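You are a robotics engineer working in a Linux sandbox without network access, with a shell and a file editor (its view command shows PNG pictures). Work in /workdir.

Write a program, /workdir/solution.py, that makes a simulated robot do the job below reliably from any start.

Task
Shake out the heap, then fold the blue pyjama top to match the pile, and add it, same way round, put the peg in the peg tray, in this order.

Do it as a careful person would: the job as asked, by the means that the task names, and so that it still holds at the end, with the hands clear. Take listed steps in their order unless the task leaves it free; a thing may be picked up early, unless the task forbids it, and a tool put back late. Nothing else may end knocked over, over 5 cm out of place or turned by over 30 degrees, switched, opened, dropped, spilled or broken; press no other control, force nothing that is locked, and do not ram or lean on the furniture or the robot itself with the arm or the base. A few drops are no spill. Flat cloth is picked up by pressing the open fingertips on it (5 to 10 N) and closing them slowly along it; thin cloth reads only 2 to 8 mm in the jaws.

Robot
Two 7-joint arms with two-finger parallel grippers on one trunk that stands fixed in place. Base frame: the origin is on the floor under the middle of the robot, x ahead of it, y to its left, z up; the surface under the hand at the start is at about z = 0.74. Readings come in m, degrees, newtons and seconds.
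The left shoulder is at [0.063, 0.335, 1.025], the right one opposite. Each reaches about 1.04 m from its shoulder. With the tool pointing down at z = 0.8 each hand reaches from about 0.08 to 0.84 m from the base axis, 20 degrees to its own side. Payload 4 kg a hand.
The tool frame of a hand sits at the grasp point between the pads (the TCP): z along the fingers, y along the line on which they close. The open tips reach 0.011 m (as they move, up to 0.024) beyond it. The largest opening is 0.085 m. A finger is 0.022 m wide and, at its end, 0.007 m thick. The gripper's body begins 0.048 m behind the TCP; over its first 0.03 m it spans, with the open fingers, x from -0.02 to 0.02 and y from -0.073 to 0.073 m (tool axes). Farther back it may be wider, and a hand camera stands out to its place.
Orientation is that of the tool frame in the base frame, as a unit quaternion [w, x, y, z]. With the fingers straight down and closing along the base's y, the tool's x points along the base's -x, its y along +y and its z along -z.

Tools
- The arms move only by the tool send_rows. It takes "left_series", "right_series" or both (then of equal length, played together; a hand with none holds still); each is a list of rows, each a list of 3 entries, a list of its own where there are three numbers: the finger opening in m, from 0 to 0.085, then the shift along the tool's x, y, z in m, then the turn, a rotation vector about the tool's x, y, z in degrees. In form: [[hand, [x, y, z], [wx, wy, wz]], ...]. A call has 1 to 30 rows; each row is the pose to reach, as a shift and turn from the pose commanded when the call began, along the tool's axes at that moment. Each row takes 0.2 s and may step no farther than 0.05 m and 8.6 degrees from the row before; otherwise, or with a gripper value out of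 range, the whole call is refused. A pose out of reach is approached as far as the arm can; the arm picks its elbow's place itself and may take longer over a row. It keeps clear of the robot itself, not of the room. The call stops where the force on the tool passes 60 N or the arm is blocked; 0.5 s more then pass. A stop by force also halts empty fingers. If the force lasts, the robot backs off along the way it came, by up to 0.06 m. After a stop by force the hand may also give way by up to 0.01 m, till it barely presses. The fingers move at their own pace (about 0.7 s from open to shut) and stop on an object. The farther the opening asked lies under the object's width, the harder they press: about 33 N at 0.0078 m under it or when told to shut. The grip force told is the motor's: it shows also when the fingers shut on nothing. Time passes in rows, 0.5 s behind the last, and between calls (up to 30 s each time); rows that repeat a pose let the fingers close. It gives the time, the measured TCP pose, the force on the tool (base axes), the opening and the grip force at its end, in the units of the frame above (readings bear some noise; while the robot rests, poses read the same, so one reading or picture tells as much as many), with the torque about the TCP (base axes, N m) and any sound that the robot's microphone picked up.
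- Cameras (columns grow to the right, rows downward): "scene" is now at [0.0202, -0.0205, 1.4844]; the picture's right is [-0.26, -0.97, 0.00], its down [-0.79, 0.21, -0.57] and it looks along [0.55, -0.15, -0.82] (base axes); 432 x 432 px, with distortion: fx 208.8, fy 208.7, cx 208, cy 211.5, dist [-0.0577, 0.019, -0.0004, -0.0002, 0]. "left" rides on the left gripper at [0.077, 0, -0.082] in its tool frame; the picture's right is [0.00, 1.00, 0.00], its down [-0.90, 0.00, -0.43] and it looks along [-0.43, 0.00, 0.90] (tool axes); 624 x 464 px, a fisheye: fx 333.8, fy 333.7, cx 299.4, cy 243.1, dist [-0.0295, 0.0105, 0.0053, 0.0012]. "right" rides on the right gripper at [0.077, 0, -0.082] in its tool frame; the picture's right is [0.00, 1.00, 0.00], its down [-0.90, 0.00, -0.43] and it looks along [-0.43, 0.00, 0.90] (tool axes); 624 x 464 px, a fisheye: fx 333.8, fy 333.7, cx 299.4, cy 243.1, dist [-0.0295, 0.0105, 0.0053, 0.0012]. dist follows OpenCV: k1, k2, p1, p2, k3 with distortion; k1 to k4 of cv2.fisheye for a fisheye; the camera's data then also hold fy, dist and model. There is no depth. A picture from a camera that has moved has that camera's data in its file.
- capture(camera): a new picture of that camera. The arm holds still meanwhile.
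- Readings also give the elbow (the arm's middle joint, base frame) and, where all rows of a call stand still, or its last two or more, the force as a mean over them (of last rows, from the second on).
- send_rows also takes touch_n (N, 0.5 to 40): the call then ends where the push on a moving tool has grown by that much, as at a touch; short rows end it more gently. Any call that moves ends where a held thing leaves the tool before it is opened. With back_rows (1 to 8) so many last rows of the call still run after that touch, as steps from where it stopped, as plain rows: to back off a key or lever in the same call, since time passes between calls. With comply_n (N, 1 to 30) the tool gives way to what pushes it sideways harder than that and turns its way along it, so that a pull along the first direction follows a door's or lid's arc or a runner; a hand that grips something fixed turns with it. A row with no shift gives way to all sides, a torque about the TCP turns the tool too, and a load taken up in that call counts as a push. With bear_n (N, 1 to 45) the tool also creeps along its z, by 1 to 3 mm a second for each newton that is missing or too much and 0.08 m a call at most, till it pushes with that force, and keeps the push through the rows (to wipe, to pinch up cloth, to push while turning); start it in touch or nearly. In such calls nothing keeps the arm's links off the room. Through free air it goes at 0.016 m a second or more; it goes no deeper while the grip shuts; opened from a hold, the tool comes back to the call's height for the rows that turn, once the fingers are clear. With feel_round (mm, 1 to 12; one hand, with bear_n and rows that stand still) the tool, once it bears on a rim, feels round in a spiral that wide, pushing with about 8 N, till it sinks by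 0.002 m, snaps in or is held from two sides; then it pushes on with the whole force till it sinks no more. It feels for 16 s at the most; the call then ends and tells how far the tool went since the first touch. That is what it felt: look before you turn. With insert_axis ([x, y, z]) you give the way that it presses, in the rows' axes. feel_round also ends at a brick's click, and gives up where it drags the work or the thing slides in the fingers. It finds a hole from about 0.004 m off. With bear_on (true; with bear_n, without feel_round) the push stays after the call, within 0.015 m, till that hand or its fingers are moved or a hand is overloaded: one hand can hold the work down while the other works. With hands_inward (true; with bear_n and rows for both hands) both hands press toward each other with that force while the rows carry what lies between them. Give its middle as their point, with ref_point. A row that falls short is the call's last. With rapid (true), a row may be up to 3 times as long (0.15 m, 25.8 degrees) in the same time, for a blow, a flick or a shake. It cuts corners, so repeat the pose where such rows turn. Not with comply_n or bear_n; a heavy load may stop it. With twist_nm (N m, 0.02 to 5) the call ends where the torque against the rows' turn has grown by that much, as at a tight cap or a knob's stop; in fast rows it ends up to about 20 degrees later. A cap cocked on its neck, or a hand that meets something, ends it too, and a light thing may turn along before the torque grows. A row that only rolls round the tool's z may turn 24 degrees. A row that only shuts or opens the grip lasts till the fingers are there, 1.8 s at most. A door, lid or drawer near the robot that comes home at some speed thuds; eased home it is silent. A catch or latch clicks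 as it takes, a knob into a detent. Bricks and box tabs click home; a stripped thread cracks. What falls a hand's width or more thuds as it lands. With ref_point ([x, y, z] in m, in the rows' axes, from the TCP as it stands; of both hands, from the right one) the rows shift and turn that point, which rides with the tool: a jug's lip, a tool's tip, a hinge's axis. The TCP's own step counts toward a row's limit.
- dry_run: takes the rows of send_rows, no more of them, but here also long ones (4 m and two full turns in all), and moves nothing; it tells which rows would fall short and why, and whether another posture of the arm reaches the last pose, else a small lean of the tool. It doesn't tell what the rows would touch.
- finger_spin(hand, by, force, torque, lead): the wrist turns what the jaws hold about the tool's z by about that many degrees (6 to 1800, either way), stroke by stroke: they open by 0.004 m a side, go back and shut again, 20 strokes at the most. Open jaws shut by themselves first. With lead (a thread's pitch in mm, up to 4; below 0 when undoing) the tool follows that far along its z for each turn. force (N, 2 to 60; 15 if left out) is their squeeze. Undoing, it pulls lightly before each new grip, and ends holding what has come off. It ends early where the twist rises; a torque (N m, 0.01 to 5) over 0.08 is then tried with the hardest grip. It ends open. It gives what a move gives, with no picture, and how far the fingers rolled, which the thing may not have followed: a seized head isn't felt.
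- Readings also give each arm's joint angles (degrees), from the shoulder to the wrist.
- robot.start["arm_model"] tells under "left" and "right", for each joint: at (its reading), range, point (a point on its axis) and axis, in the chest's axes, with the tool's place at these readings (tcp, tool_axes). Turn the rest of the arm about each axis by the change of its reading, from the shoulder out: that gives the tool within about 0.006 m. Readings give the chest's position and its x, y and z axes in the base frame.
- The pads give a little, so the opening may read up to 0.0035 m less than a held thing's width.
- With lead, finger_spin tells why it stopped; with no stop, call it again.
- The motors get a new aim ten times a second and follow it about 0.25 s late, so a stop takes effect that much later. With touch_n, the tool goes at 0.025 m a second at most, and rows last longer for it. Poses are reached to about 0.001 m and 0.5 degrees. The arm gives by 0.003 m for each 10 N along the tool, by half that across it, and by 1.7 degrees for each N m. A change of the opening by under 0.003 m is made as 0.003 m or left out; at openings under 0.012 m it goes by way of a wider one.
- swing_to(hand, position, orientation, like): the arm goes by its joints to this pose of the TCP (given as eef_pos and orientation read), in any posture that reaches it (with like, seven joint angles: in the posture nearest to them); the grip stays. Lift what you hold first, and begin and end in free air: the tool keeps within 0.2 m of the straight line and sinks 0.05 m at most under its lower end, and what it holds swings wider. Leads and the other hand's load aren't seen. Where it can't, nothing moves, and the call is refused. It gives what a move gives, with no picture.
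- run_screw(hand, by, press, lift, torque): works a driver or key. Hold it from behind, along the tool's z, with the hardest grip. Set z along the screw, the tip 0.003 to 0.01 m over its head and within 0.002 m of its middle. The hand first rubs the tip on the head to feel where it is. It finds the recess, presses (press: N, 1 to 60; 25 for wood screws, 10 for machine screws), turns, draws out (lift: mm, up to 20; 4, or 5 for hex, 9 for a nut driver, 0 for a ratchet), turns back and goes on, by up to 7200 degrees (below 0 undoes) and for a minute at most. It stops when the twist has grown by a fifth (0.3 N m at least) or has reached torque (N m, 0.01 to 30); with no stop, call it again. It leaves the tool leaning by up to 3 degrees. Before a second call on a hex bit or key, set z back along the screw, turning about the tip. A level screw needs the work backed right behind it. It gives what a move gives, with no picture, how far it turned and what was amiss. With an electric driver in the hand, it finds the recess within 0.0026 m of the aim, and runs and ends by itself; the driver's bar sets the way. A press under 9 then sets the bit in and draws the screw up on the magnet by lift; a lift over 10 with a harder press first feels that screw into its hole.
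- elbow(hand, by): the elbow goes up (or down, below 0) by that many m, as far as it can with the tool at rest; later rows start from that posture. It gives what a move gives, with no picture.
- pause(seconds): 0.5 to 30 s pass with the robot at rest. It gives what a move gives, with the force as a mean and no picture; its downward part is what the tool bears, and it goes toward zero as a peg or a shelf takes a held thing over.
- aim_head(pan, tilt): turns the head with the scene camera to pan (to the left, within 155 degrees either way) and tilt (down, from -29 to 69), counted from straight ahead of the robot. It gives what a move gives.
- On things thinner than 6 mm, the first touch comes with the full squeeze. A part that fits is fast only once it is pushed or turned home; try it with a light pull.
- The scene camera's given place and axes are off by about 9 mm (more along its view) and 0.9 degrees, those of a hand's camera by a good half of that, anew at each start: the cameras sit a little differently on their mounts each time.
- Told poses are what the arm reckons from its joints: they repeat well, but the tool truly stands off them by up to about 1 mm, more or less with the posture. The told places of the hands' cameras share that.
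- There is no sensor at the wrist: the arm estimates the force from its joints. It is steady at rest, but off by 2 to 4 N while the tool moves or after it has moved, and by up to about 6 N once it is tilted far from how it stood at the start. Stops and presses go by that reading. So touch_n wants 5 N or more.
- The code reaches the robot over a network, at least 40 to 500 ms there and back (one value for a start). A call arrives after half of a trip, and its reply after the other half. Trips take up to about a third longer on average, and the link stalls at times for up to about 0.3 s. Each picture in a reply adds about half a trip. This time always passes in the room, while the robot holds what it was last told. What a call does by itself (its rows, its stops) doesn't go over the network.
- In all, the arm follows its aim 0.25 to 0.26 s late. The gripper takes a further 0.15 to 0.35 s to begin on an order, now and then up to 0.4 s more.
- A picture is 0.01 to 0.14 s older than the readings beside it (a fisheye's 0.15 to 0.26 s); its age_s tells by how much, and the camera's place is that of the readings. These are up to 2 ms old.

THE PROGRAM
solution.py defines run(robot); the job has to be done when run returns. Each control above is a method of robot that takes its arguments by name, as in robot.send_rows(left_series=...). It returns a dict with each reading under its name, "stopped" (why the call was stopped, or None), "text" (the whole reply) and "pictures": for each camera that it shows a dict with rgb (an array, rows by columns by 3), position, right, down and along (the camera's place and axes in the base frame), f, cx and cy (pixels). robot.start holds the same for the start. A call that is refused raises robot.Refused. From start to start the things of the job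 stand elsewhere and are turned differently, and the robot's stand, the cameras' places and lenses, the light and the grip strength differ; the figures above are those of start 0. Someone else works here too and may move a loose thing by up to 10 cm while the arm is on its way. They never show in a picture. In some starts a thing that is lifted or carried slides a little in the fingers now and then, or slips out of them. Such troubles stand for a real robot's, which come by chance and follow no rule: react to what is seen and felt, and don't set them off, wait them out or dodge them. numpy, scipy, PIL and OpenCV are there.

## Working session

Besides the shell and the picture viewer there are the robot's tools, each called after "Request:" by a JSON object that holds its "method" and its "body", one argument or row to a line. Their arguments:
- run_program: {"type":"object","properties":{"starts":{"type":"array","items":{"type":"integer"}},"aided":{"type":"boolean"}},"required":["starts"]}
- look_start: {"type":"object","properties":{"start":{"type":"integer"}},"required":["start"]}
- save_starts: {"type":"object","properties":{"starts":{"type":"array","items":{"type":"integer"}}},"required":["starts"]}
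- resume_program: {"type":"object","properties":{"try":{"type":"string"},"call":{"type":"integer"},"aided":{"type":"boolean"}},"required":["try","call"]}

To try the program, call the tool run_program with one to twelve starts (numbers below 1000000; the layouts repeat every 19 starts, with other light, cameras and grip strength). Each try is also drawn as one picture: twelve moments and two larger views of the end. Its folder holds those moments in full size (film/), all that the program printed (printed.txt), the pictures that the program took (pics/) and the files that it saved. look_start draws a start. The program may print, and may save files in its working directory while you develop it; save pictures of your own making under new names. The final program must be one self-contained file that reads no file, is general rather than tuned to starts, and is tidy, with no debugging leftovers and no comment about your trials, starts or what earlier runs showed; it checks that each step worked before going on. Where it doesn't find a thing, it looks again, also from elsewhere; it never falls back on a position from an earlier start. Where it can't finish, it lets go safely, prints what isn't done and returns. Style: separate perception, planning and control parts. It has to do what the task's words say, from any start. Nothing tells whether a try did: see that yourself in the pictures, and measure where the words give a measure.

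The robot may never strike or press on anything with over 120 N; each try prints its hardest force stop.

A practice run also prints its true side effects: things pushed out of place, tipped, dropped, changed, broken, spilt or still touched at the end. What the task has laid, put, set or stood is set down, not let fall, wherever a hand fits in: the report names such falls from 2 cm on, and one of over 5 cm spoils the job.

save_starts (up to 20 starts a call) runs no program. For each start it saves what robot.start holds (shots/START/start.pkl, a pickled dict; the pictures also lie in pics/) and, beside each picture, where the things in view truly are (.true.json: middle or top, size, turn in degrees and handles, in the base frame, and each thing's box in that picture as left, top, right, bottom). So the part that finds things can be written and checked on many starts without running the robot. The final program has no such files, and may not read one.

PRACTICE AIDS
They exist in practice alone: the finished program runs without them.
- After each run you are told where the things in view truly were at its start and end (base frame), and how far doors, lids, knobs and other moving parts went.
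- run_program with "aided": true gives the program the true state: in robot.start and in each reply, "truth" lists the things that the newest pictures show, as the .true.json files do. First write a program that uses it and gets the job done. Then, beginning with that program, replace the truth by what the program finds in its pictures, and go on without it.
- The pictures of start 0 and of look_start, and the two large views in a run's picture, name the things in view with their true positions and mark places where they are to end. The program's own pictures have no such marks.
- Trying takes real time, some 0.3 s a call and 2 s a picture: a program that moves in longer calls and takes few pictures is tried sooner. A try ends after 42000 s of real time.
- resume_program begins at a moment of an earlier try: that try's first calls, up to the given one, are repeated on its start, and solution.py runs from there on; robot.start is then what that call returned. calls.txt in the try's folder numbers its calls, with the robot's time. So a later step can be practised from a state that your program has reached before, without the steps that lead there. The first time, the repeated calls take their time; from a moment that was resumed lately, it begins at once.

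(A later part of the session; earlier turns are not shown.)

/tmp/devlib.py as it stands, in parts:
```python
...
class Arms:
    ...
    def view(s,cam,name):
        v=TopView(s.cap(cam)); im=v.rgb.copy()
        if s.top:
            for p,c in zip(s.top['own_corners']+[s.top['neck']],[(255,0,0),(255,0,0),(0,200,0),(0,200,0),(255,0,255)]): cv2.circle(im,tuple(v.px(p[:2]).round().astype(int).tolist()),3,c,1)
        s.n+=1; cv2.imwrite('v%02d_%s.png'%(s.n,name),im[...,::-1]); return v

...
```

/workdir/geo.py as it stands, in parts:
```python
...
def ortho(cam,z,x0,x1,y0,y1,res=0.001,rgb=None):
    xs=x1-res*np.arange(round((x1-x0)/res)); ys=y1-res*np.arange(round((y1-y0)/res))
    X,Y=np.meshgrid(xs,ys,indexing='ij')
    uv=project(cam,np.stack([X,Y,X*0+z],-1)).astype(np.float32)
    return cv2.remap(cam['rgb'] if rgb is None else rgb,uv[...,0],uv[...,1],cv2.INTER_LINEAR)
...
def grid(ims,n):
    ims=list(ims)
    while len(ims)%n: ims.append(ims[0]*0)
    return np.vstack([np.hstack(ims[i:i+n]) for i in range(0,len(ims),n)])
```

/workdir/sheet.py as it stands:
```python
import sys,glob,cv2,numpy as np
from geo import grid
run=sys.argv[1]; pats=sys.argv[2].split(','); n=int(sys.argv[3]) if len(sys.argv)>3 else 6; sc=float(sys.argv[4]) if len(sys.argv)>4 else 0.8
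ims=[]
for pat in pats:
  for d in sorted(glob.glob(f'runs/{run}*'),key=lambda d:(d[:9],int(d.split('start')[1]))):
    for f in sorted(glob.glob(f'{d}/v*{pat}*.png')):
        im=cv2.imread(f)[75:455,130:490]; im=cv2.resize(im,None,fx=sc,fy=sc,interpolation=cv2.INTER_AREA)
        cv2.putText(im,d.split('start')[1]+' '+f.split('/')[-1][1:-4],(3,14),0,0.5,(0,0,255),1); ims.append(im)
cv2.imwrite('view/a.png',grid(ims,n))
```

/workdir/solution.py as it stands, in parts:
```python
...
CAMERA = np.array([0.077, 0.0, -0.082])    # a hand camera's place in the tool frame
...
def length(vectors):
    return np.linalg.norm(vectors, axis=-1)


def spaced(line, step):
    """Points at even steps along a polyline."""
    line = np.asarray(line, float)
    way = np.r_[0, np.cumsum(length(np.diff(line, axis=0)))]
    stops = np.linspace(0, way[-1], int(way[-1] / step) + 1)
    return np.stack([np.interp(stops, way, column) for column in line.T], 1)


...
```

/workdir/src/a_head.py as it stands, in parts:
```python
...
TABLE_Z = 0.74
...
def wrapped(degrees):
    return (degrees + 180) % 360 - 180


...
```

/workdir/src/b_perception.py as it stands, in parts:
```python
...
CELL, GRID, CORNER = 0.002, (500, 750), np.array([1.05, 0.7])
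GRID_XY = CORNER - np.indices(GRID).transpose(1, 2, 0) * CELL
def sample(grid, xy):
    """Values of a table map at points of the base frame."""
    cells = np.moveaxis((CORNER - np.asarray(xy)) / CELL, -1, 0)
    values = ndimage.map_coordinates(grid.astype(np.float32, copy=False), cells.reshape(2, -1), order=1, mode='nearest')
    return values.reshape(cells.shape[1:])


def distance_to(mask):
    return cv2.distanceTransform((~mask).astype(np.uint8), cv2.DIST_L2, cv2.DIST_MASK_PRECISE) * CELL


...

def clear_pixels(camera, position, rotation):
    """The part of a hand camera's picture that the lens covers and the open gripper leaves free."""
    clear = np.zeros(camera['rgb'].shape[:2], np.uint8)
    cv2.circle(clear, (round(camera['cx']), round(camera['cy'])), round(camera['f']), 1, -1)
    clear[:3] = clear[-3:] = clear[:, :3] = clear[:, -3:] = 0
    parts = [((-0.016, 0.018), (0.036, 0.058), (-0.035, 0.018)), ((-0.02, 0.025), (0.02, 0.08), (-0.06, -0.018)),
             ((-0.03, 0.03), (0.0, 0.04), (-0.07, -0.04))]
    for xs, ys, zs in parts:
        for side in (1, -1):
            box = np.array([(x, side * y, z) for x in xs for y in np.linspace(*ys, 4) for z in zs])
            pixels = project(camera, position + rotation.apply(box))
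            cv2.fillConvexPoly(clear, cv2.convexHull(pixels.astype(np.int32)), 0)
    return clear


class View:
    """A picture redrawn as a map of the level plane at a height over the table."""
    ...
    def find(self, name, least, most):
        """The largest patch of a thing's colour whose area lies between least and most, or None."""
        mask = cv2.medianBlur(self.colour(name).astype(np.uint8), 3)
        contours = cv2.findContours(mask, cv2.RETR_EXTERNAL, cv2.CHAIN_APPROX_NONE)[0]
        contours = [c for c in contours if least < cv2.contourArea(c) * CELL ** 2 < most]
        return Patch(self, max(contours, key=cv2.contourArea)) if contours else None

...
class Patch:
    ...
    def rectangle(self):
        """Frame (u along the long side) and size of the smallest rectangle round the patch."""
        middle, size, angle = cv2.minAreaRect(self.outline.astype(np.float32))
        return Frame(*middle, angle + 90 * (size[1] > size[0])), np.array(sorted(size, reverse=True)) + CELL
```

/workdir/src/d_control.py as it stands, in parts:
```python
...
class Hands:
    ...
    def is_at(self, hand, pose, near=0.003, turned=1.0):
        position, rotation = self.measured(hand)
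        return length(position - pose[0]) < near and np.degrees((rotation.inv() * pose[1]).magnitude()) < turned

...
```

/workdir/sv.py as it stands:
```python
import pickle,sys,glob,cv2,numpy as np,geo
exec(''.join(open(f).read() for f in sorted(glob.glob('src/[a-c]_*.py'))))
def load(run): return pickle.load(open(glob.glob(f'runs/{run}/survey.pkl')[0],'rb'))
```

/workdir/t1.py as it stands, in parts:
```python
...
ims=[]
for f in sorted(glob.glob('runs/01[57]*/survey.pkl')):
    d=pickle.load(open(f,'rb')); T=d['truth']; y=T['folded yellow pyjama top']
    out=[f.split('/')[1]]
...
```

View /workdir/view/a.png

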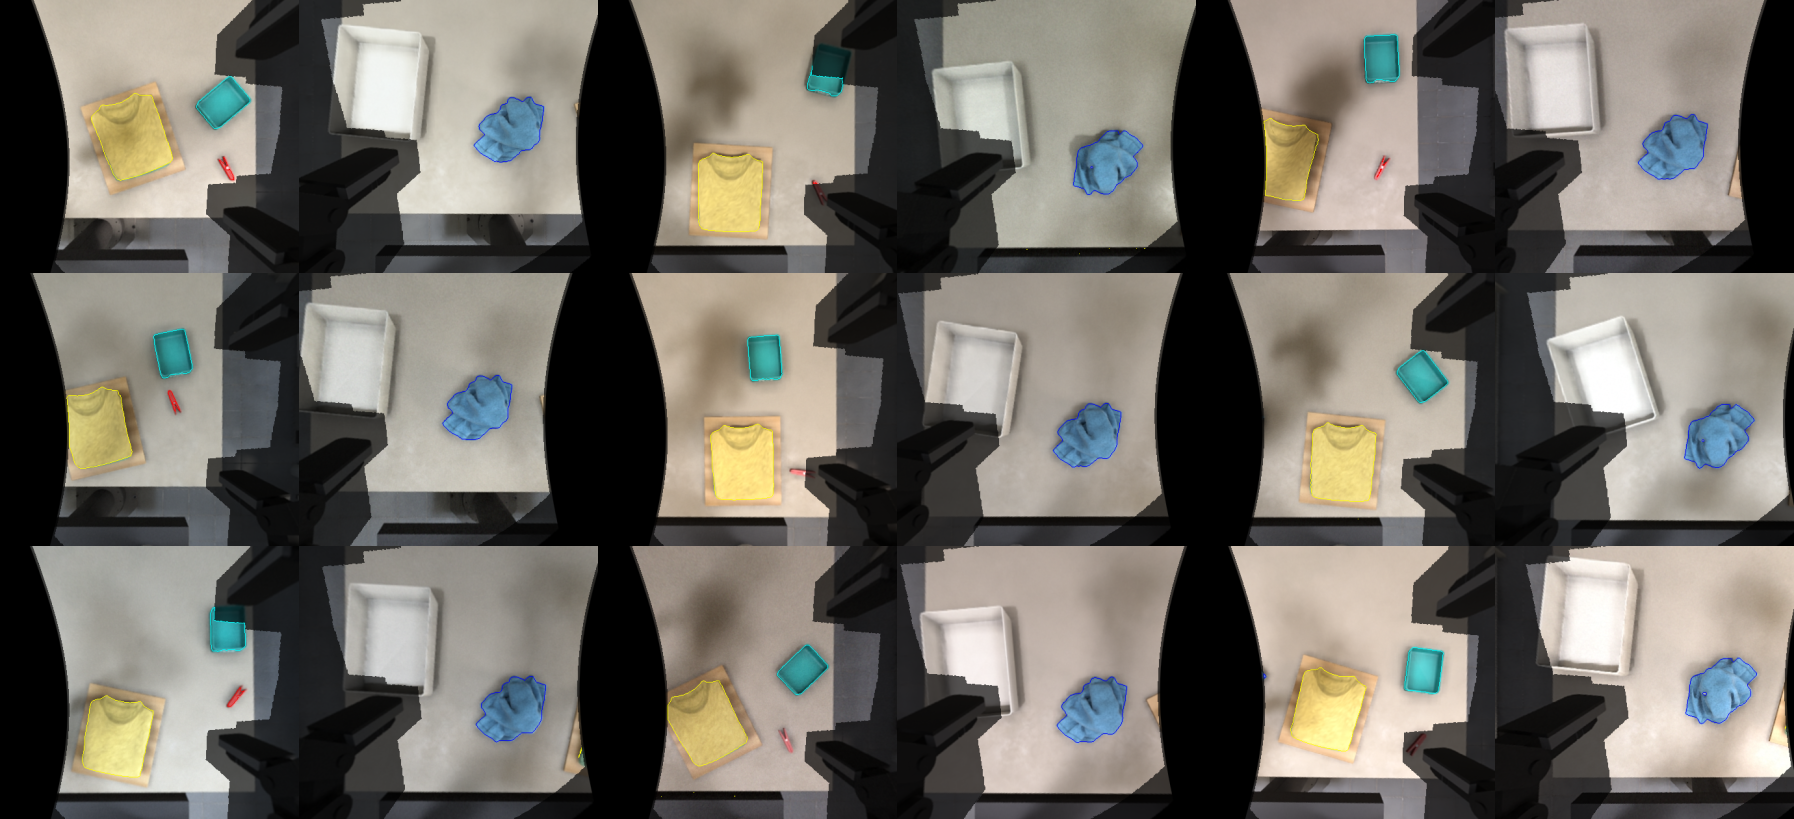

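```bash
cd /workdir && cat > t2.py <<'E'
from sv import *
def table_edge(view):
    bright=cv2.GaussianBlur(np.exp(view.light),(0,0),1.5)
    drop=-np.gradient(bright,axis=0)*(distance_to(~view.seen)>0.01)*(GRID_XY[...,0]<0.4)
    rows=drop.argmax(0); cols=np.flatnonzero((drop.max(0)>0.07)&(rows<GRID[0]-1)); rows=rows[cols]
    a,b,c=(drop[rows+k,cols] for k in (-1,0,1))
    p=CORNER-np.c_[rows+0.5*(a-c)/(a-2*b+c),cols]*CELL
    keep=np.abs(p[:,0]-np.median(p[:,0]))<0.01
    for _ in range(2): keep=np.abs(np.polyval(np.polyfit(p[keep,1],p[keep,0],1),p[:,1])-p[:,0])<0.002
    return p[keep]
def corrected(cam,e):
    R=Rotation.from_rotvec(e[3:]).as_matrix()
    return {**cam,'position':cam['position']+e[:3]@cam['axes'],'axes':R@cam['axes']}
def moved(cam,e,xy,h):
    rays=(np.c_[xy,np.full(len(xy),TABLE_Z+h)]-cam['position'])@cam['axes'].T
    c=corrected(cam,e); r=rays@c['axes']
    return (c['position']+r*((TABLE_Z+h-c['position'][2])/r[:,2:]))[:,:2]
def calibrate(cams,pairs,name,h):
    edges=[table_edge(View(c,0)) for c in cams]
    edges=[e[np.linspace(0,len(e)-1,12).astype(int)] for e in edges]
    mids=[[View(c,h).find(name,0.005,1).middle[None] for c in pair] for pair in pairs]
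    def res(e):
        p=np.vstack([moved(c,e,x,0) for c,x in zip(cams,edges)])
        r=[(np.polyval(np.polyfit(p[:,1],p[:,0],1),p[:,1])-p[:,0])/0.001,e/np.r_[0.005,0.005,0.01,[0.009]*3]]
        for pair,m in zip(pairs,mids): r.append((moved(pair[0],e,m[0],h)-moved(pair[1],e,m[1],h))[0]/0.0005)
        return np.concatenate(r)
    s=optimize.least_squares(res,np.zeros(6),x_scale=0.01)
    p=np.vstack([moved(c,s.x,x,0) for c,x in zip(cams,edges)])
    return s.x,np.std(s.fun[:12*len(cams)]),np.polyfit(p[:,1],p[:,0],1)
if __name__=='__main__':
  for f in sorted(glob.glob('runs/01[57]*/survey.pkl')):
    d=pickle.load(open(f,'rb')); T=d['truth']; y=T['folded yellow pyjama top']
    el,rl,ll=calibrate([d[k] for k in ('l0','la','lb')],[(d['la'],d['lb'])],'top',0.01)
    er,rr,lr=calibrate([d[k] for k in ('r0','ra','rb','rc')],[(d['ra'],d['rb'])],'pile',0.04)
    print(f.split('/')[1],y['size'],'L',(el*1000).round(1),round(rl,2),ll.round(4),'R',(er*1000).round(1),round(rr,2),lr.round(4),'heap',round(View(corrected(d['la'],el),0.01).find('top',0.005,1).area,4))
    o=[]
    for k in ('ra','rb','rc'):
        p=View(corrected(d[k],er),0.04).find('pile',0.005,1); fr,sz=p.rectangle()
        o+=[k,((fr.origin-y['centre'][:2])*1000).round(1),round(wrapped(2*(fr.angle-y['yaw']-90))/2,1),sz.round(3)]
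    print('    ',*o)
E
python3 t2.py
```

```text
Traceback (most recent call last):
  File "/workdir/t2.py", line 35, in <module>
    print(f.split('/')[1],y['size'],'L',(el*1000).round(1),round(rl,2),ll.round(4),'R',(er*1000).round(1),round(rr,2),lr.round(4),'heap',round(View(corrected(d['la'],el),0.01).find('top',0.005,1).area,4))
                                                                                                                                               ^^^^^^^^^^^^^^^^^^^^^^^^^^^^^^^^^^^^^^^^^^^^^^^^^^^^^^^^^
AttributeError: 'NoneType' object has no attribute 'area'
```

```bash
cd /workdir && cat > t3.py <<'E'
from t2 import *
d=load('015*')
for k in ('l0','la','lb','r0','ra','rb','rc'):
    e=table_edge(View(d[k],0)); print(k,len(e),e[[0,len(e)//2,-1]].round(4).tolist(),d[k]['position'].round(3))
print(calibrate([d[k] for k in ('l0','la','lb')],[(d['la'],d['lb'])],'top',0.01))
E
python3 t3.py
```

```text
l0 214 [[0.2947, 0.346], [0.2922, 0.064], [0.2914, -0.204]] [0.45  0.1   1.321]
la 182 [[0.2006, 0.426], [0.2009, 0.244], [0.1992, -0.046]] [0.553 0.05  1.191]
lb 185 [[0.2104, 0.412], [0.2102, 0.228], [0.2093, -0.104]] [0.553 0.05  1.19 ]
r0 214 [[0.2793, -0.086], [0.2795, -0.3], [0.2793, -0.512]] [ 0.449 -0.35   1.239]
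ra 204 [[0.2931, -0.216], [0.2946, -0.474], [0.2957, -0.676]] [ 0.524 -0.292  1.189]
rb 185 [[0.277, -0.124], [0.2779, -0.438], [0.2772, -0.622]] [ 0.522 -0.292  1.189]
rc 132 [[0.2785, -0.176], [0.277, -0.422], [0.2754, -0.552]] [ 0.642 -0.342  1.189]
(array([-0.00423311, -0.09448043,  0.37380654, -0.02870138, -0.05367434,
       -0.08889818]), np.float64(1.7576323036080654), array([0.08573882, 0.49827082]))
```

```bash
cd /workdir && cat > t3.py <<'E'
from t2 import *
d=load('015*')
for k in ('l0','la','lb'):
    v=View(d[k],0); print(k,v.rgb[360:440:6,300].tolist(),np.exp(v.light[360:440:6,300]).round(2))
E
python3 t3.py
```

```text
l0 [[242, 238, 224], [241, 236, 223], [241, 237, 225], [243, 238, 227], [46, 44, 42], [47, 45, 40], [47, 46, 42], [47, 46, 42], [48, 46, 42], [49, 47, 42], [50, 49, 44], [52, 52, 47], [31, 30, 28], [31, 29, 28]] [1.07 1.06 1.07 0.93 0.2  0.21 0.22 0.22 0.22 0.23 0.23 0.23 0.15 0.15]
la [[217, 212, 199], [208, 203, 188], [198, 193, 179], [189, 184, 169], [132, 128, 120], [111, 115, 118], [139, 144, 150], [140, 144, 152], [141, 147, 152], [144, 150, 155], [145, 150, 155], [29, 30, 30], [25, 24, 22], [25, 23, 22]] [1.01 0.97 0.92 0.88 0.63 0.56 0.69 0.7  0.71 0.72 0.72 0.2  0.13 0.13]
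lb [[212, 208, 194], [209, 205, 191], [211, 206, 192], [213, 209, 197], [111, 113, 115], [130, 134, 140], [132, 138, 143], [136, 141, 146], [136, 141, 146], [137, 142, 147], [92, 94, 96], [27, 25, 24], [27, 26, 24], [27, 25, 24]] [1.08 1.06 1.07 0.97 0.57 0.7  0.73 0.73 0.74 0.74 0.47 0.15 0.15 0.15]
```

```bash
cd /workdir && python3 - <<'E'
s=open('t2.py').read()
a=s.index('def table_edge'); b=s.index('def corrected')
s=s[:a]+'''def table_edge(view):
    usable=distance_to(~view.seen)>0.01
    drop=-np.gradient(cv2.GaussianBlur(np.exp(view.light),(0,0),1.5),axis=0)*usable
    share=(ndimage.maximum_filter1d(drop,7,axis=0)>0.03).sum(1)/np.maximum(usable.sum(1),120)
    first=np.flatnonzero(share>0.7)[0]
    rows=first+drop[first:first+14].argmax(0); cols=np.flatnonzero(drop[first:first+14].max(0)>0.03); rows=rows[cols]
    a,b,c=(drop[rows+k,cols] for k in (-1,0,1))
    p=CORNER-np.c_[rows+np.clip(0.5*(a-c)/(a-2*b+c-1e-9),-1,1),cols]*CELL
    keep=np.abs(p[:,0]-np.median(p[:,0]))<0.006
    for _ in range(2): keep=np.abs(np.polyval(np.polyfit(p[keep,1],p[keep,0],1),p[:,1])-p[:,0])<0.0015
    return p[keep]
'''+s[b:]
open('t2.py','w').write(s)
E
python3 t2.py
```

```text
015_start15 [0.189, 0.229, 0.021] L [ 6.3  1.7  9.1  1.5 -2.1  5.7] 0.44 [-0.0026  0.2922] R [ 3.8  5.2  6.  -1.4 -4.1 -3.4] 0.28 [-0.0004  0.2879] heap 0.0282
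     ra [-1.7 -0. ] 0.6 [0.226 0.187] rb [-0.5 -0.1] 1.3 [0.227 0.187] rc [-2.4  0.8] 0.7 [0.226 0.189]
017_start1 [0.189, 0.229, 0.021] L [ 0.6  4.4  6.5 -0.4  5.5 -5.1] 0.27 [-0.0013  0.1939] R [-6.6  3.2 -5.3 -3.5  0.2 -6.2] 0.65 [0.0035 0.1863] heap 0.0279
     ra [-2.4  1.4] 0.4 [0.228 0.188] rb [-2.6  1.4] 0.3 [0.228 0.188] rc [-4.2  3.7] -0.2 [0.227 0.189]
017_start11 [0.189, 0.229, 0.021] L [ 2.6  2.2 10.  -0.   1.3 -1.2] 0.32 [0.0023 0.2452] R [ -0.2   7.5  -3.6   0.2   2.8 -12.4] 0.27 [0.0029 0.2404] heap 0.0276
     ra [-1.4  1.5] -0.5 [0.225 0.188] rb [-1.3  1.5] -0.5 [0.225 0.187] rc [-0.6  0.5] 0.4 [0.225 0.188]
017_start17 [0.189, 0.229, 0.021] L [-4.3  4.6  9.3 -0.9  8.9 -1.5] 0.33 [0.0053 0.291 ] R [  6.    2.  -15.    3.2   1.1  -0.4] 0.34 [0.0028 0.2915] heap 0.0281
     ra [ 0. -0.] 1.6 [0.226 0.186] rb [-1.3  0.7] 0.3 [0.225 0.187] rc [-0.6  1.3] 0.6 [0.223 0.187]
017_start19 [0.189, 0.229, 0.021] L [ 1.9 -2.6 -3.6 -1.1 -0.3 -2.2] 0.25 [0.0023 0.1925] R [ -1.3   7.  -26.4  -6.9 -11.5  10.1] 0.9 [-0.014   0.1807] heap 0.0279
     ra [-2.3  1.1] 0.4 [0.229 0.191] rb [-2.2  2.7] 0.3 [0.229 0.191] rc [-3.5  0.4] 0.9 [0.228 0.19 ]
017_start23 [0.189, 0.229, 0.021] L [-0.8 -0.2  7.3 -1.7  2.7  1.2] 0.25 [0.0052 0.1953] R [-1.9  4.6 -4.5  6.7  4.9  2.6] 0.49 [0.0011 0.1895] heap 0.0274
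     ra [-1.7  0.8] -0.3 [0.225 0.186] rb [-1.5  0.5] -0.1 [0.225 0.186] rc [-1.1 -0.1] 0.8 [0.225 0.185]
017_start28 [0.189, 0.229, 0.021] L [ 4.8  2.1  4.6 10.   0.2 -1.8] 0.18 [-0.002   0.1915] R [ -4.2   8.2 -18.7   0.6  -7.3 -25.5] 0.86 [0.0157 0.1879] heap 0.0285
     ra [-2.7  0.7] -0.3 [0.23  0.191] rb [-2.3  1.3] -0.3 [0.23  0.192] rc [-3.2  4.5] 0.5 [0.23  0.191]
017_start37 [0.189, 0.229, 0.021] L [ 4.7  6.4  7.6 -1.   0.6  1.2] 0.21 [0.0033 0.1903] R [  2.7   4.4 -12.5  12.5   1.3   1. ] 0.39 [0.0083 0.1907] heap 0.0286
     ra [-1.8  0.6] 0.1 [0.226 0.186] rb [-1.8 -0.4] 0.6 [0.226 0.187] rc [-2.2  0.4] 0.6 [0.224 0.188]
017_start6 [0.189, 0.229, 0.021] L [ 7.1  2.9 10.9 -3.7  0.8  2.6] 0.21 [-0.0005  0.2411] R [  4.4   1.6 -18.1   6.5  -0.6 -12.8] 0.44 [0.0289 0.2428] heap 0.0284
     ra [-0.7 -1.3] -0.4 [0.232 0.192] rb [-0.7 -1.1] -1.0 [0.232 0.192] rc [-2.4  5.6] -1.5 [0.231 0.192]
```

```bash
cd /workdir && ls runs/006_start0 runs/006_start0/pics runs/00[789]*/ runs/01[0-3]*/ | tr '\n' ' ' | cut -c1-2500; python3 sheet.py 00[6789] 0 6 0.8
```

```text
runs/006_start0: calls.txt film film.png log.txt pics printed.txt solution.py v01_heap.png v02_line.png v03_flat.png  runs/006_start0/pics: 000_left.json 000_left.png 000_right.json 000_right.png 000_scene.json 000_scene.png 004_left.json 004_left.png 016_left.json 016_left.png 025_scene.json 025_scene.png 027_scene.json 027_scene.png 033_left.json 033_left.png  runs/007_start0/: calls.txt film film.png log.txt pics printed.txt solution.py v01_pre.png v02_flat.png  runs/008_start5/: calls.txt film film.png log.txt pics printed.txt solution.py v01_pre.png v02_flat.png  runs/009_start0/: calls.txt film film.png log.txt pics printed.txt solution.py v01_pre.png v02_flat.png  runs/010_start0/: calls.txt film film.png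 log.txt pics printed.txt solution.py v01_pre.png v02_side.png v03_side.png v04_half.png  runs/011_start0/: calls.txt film film.png log.txt pics printed.txt solution.py v01_pre.png v02_relay.png  runs/012_start0/: calls.txt film film.png log.txt pics printed.txt solution.py v01_pre.png v02_relay.png v03_side.png v04_side.png  runs/013_start0/: calls.txt film film.png log.txt pics printed.txt solution.py v01_pre.png v02_relay.png v03_side.png v04_side.png v05_half.png 
```

View /workdir/view/a.png

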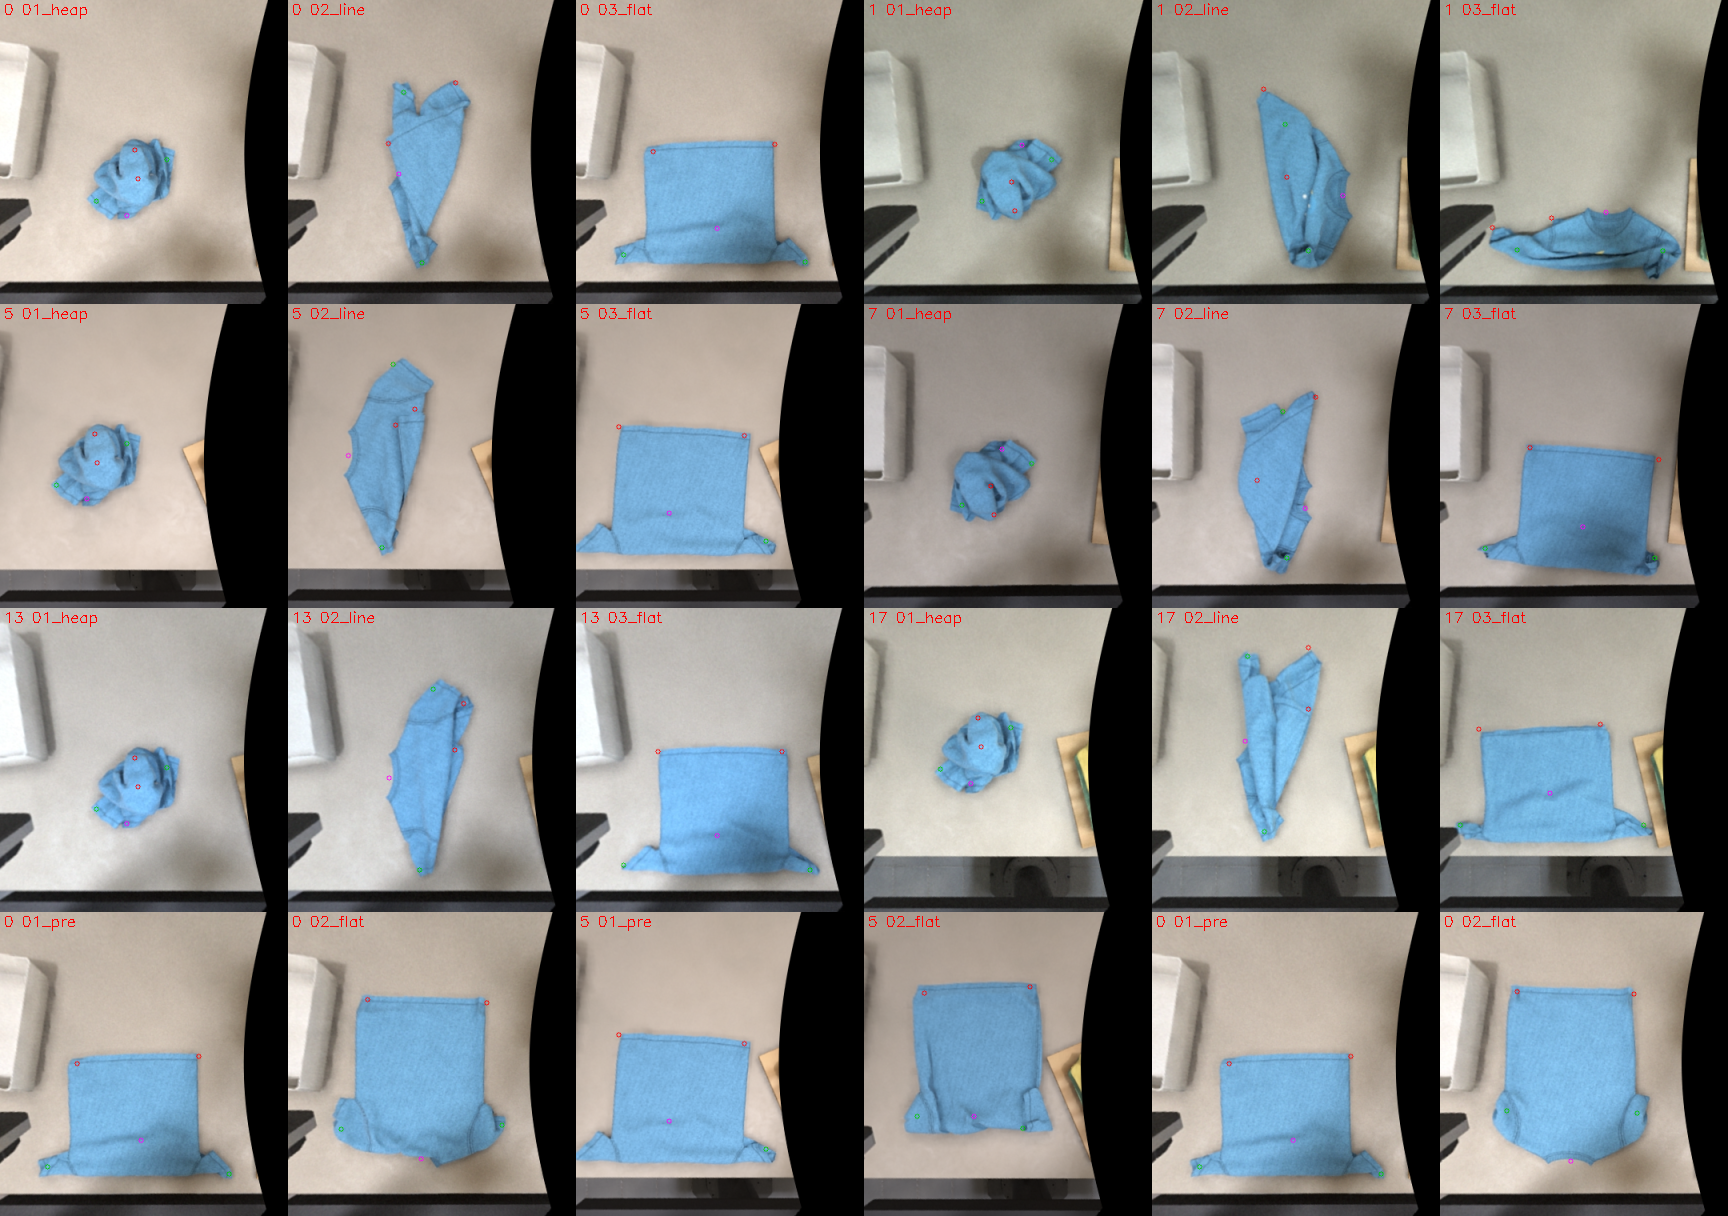

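```bash
cd /workdir && ls runs/013_start0/pics | grep png | tr '\n' ' '; grep -v '^#.*cap\|off' runs/013_start0/log.txt | cut -c1-110 | awk '{ if ($1 ~ /^#/) print $1,$2,$3,$4; else print }' | tr '\n' ';' | cut -c1-4500; python3 - <<'E'
import glob,cv2,geo,numpy as np
ims=[]
fs=[f for f in sorted(glob.glob('runs/013_start0/pics/*.png')) if 'scene' not in f and '000_' not in f]
for f in fs:
    c=geo.load(f)
    if c['position'][2]>1.25: im=geo.ortho(c,0.746,0.2,0.76,-0.14,0.36,0.00125)
    elif c['position'][2]>1.1: im=geo.ortho(c,0.80,0.205,0.541,-0.47,-0.17,0.00075)
    else: continue
    ims.append(im[:448,:400])
cv2.imwrite('view/a.png',geo.grid(ims,3)[...,::-1])
E
```

```text
053_scene.png 054_scene.png 055_left.png 074_left.png 088_left.png 102_left.png 116_left.png 124_scene.png 126_left.png 127_right.png 134_right.png 135_scene.png [  0.713   0.113 179.548] 1.0;plan 0.2117062755586561 0.07087437748908998 {'left': array([  32.,   12.,    3.,  121.,   13.,   53., -127.]),;#3 swing_to 6s t=118.6;#4 swing_to 7s t=128.7;#5 5 11s t=131.0;#6 4 108s t=138.4;#7 9 27s t=141.0;#8 8 21s t=143.4;#9 10 27s t=146.2;#10 1 15s t=147.7;#11 4 8s t=149.5;#12 swing_to 8s t=159.4;#13 swing_to 8s t=169.8;#14 1 2s t=171.8;[  0.635   0.107 178.239] 0.8660714285714286;flat u 0.005 0.442 [(0.03, np.float64(-0.158), np.float64(0.158)), (0.13, np.float64(-0.159), np.float64(0.161;fold 0.1396135087954193 0.33828472770408363 0.1831840063796117;plan 0.05219389373157674 0.048807799816131585 {'left': array([ 34.,  55.,   1.,  42.,  -1.,  82., -31.]), 'rig;#16 swing_to 4s t=177.7;#17 swing_to 4s t=182.7;#18 5 9s t=184.6;#19 4 107s t=192.0;#20 11 40s t=195.0;#21 1 26s t=196.8;#22 4 13s t=199.1;#23 swing_to 5s t=205.4;#24 swing_to 4s t=210.5;#25 1 1s t=212.1;[  0.636   0.099 178.017];one u -0.001 0.447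 [(0.03, np.float64(-0.152), np.float64(0.102)), (0.13, np.float64(-0.157), np.float64(0.098;fold 0.13239283060318607 0.3448307125640284 0.1894833190484282;plan 1.4413081672159795 0.005749289393424985 {'left': array([-16.,  41., -46.,  87.,  40.,  56., 141.]), 'righ;#27 swing_to 5s t=218.0;#28 swing_to 4s t=223.0;#29 5 6s t=225.0;#30 4 106s t=231.9;#31 11 38s t=234.9;#32 1 17s t=236.3;#33 4 13s t=238.6;#34 swing_to 4s t=244.7;#35 swing_to 5s t=250.5;#36 1 1s t=252.3;two u -0.003 0.443 [(0.03, np.float64(-0.106), np.float64(0.09)), (0.13, np.float64(-0.107), np.float64(0.09));plan 0.550611183927745 0.03831234514713288 {'left': array([  23.,   46.,    4.,   63.,    9.,   75., -111.]), ;#38 swing_to 7s t=262.1;#39 swing_to 6s t=270.5;#40 5 4s t=272.3;#41 4 88s t=279.9;#42 18 54s t=284.2;#43 1 18s t=285.8;#44 4 14s t=287.6;#45 swing_to 7s t=297.6;#46 swing_to 8s t=308.6;#47 1 1s t=310.2;half u 0.231 0.458 [(0.23, np.float64(-0.103), np.float64(0.081)), (0.3, np.float64(-0.111), np.float64(0.085);carry -0.0801771928360731 0.05805268104863105 {'right': array([0.39 , 0.049]), 'left': array([0.396, 0.187])} ;plan 1.7215010738242023 0.06726806163787842 {'left': array([ -8.,  18., -11., 119., -29.,  47., 110.]), 'right;#49 swing_to 3s t=314.4;#50 swing_to 7s t=323.4;#51 5 5s t=325.2;#52 4 73s t=330.6;#53 19 87s t=335.9;#55 12 66s t=340.3;#58 1 25s t=342.8;#59 4 15s t=344.5;#60 9 2s t=347.3;#61 swing_to 6s t=355.6;#62 1 2s t=357.6;
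```

View /workdir/view/a.png

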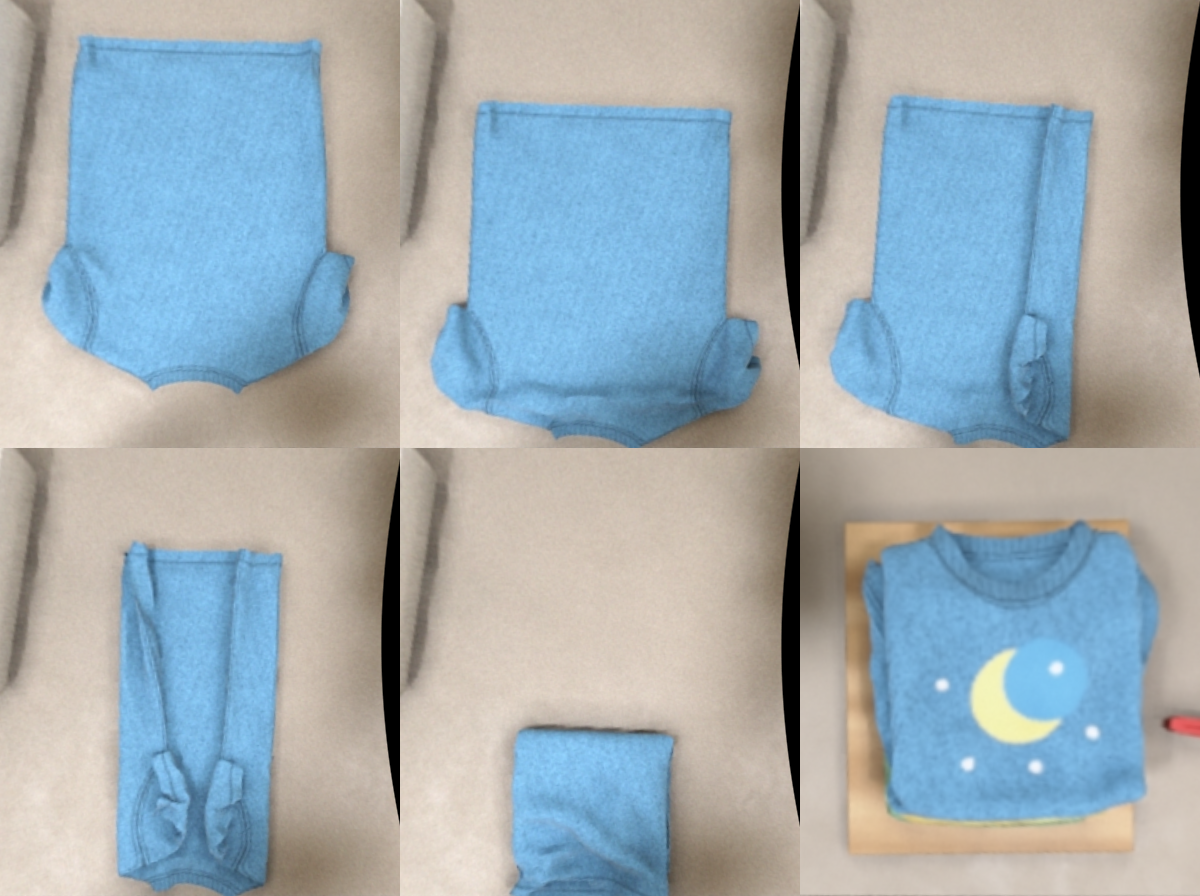

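```bash
cd /workdir && sed -n '/^def run/,$p' runs/009_start0/solution.py; cat > sv.py <<'E'
import pickle,sys,glob,cv2,json,numpy as np,geo
exec(''.join(open(f).read() for f in sorted(glob.glob('src/[a-c]_*.py'))))
np.set_printoptions(precision=3, suppress=True, linewidth=200, legacy='1.25')
def load(run): return pickle.load(open(glob.glob(f'runs/{run}/survey.pkl')[0],'rb'))
def cam(path,opening=0.085):
    c=geo.load(path); c['axes']=np.array([c[n] for n in ('right','down','along')]); c['position']=np.array(c['position'])
    A=np.array([[0,1,0],[-0.902,0,-0.431],[-0.431,0,0.902]])
    R=Rotation.from_matrix(c['axes'].T@A); c['clear']=clear_pixels(c,c['position']-R.apply(CAMERA),R,opening); return c
def px(xy): return tuple(((CORNER-np.asarray(xy)[:2])/CELL)[::-1].round().astype(int).tolist())
def lefts(pat): return [f for f in sorted(glob.glob(f'runs/{pat}/pics/*_left.png')) if '000_' not in f and geo.load(f)['position'][2]>1.25]
E
python3 - <<'E'
s=open('src/b_perception.py').read()
s=s.replace('''def clear_pixels(camera, position, rotation):
    """The part of a hand camera's picture that the lens covers and the open gripper leaves free."""''','''def clear_pixels(camera, position, rotation, opening):
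    """The part of a hand camera's picture that the lens covers and the gripper leaves free."""''')
s=s.replace('''    parts = [((-0.016, 0.018), (0.036, 0.058), (-0.035, 0.018)), ((-0.02, 0.025), (0.02, 0.08), (-0.06, -0.018)),
             ((-0.03, 0.03), (0.0, 0.04), (-0.07, -0.04))]''','''    finger = (-0.016, 0.018), (opening / 2 - 0.006, opening / 2 + 0.016), (-0.035, 0.03 - 0.14 * opening)
    parts = finger, ((-0.02, 0.025), (opening / 4, 0.08), (-0.06, -0.018)), ((-0.03, 0.03), (0.0, 0.04), (-0.07, -0.04))''')
open('src/b_perception.py','w').write(s)
E
cat > t4.py <<'E'
from sv import *
def rim(patch):
    line=ndimage.gaussian_filter1d(patch.outline,1.5,axis=0,mode='wrap')
    return spaced(np.vstack([line,line[:1]]),CELL)[:-1]
def stitched(patch):
    p=rim(patch); t=np.roll(p,-6,0)-np.roll(p,6,0); t/=length(t)[:,None]; n=np.c_[-t[:,1],t[:,0]]
    depths=np.arange(0.007,0.0281,0.001)
    strip=sample(patch.view.light,p[:,None]+n[:,None]*depths[:,None])
    strip=ndimage.uniform_filter1d(strip,15,axis=0,mode='wrap')
    dip=np.minimum(strip[:,:-10],strip[:,10:])-strip[:,5:-5]
    return p,dip.max(1),depths[5:-5][dip.argmax(1)]
ims=[]
for f in lefts('00[6789]*'):
    v=View(cam(f)); P=v.find('top',0.005,1); p,e,dp=stitched(P)
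    im=cv2.resize(v.rgb,None,fx=1,fy=1)
    for q,s in zip(p,e): cv2.circle(im,px(q),1,(255,0,0) if s>0.06 else (255,255,0) if s>0.035 else (0,200,0) if s>0.02 else (0,0,0),-1)
    cv2.putText(im,'%s %.3f %d'%(f.split('/')[1][1:],np.median(dp[e>0.035]) if (e>0.035).any() else 0,P.whole),(150,115),0,0.5,(255,0,0),1)
    ims.append(im[100:440,145:445])
cv2.imwrite('view/a.png',geo.grid(ims,6)[...,::-1])
E
python3 t4.py
```

```text
def run(robot):
    print('wall',time.time())
    A = Arms(robot)
    v=A.view('left','pre'); m,o=v.blue(); T=tips(o)
    P=[]
    for i in (0,1):
        k=np.array(A.top['own_corners'][i][:2]); t=min(T,key=lambda t:np.linalg.norm(t['p']-k)); P.append(t['p']+t['inward']*0.026)
    P.sort(key=lambda p:-p[1]); yc=(P[0][1]+P[1][1])/2; log(P)
    x0=o[:,0].min()-0.04
    var=yc>0.15
    yl,yr=(180,180) if not var else (135,225)
    pinch(A,{'left':(P[0],yl),'right':(P[1],yr)},opening=0.028,slow=False)
    d=np.linalg.norm(P[0]-P[1])+0.002
    A.path([two(yc,P[0][0]-0.05,0.95,d,yl,yr),two(yc,x0+0.15,1.26,d,yl,yr),two(yc,x0+0.04,1.26,d,yl,yr)])
    shake(A,HANDS,n=2,d=(0.05,0,-0.03))
    A.cap('scene')
    A.path([two(yc,x0+0.04,1.2,d,yl,yr),two(yc,x0+0.22,1.07,d,yl,yr),two(yc,x0+0.49,0.775,d,yl,yr)])
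    A.move(left=(None,None,0.035),right=(None,None,0.035))
    v=look(A,yc,'flat')
    A.cap('scene')
    print('wall',time.time())
```

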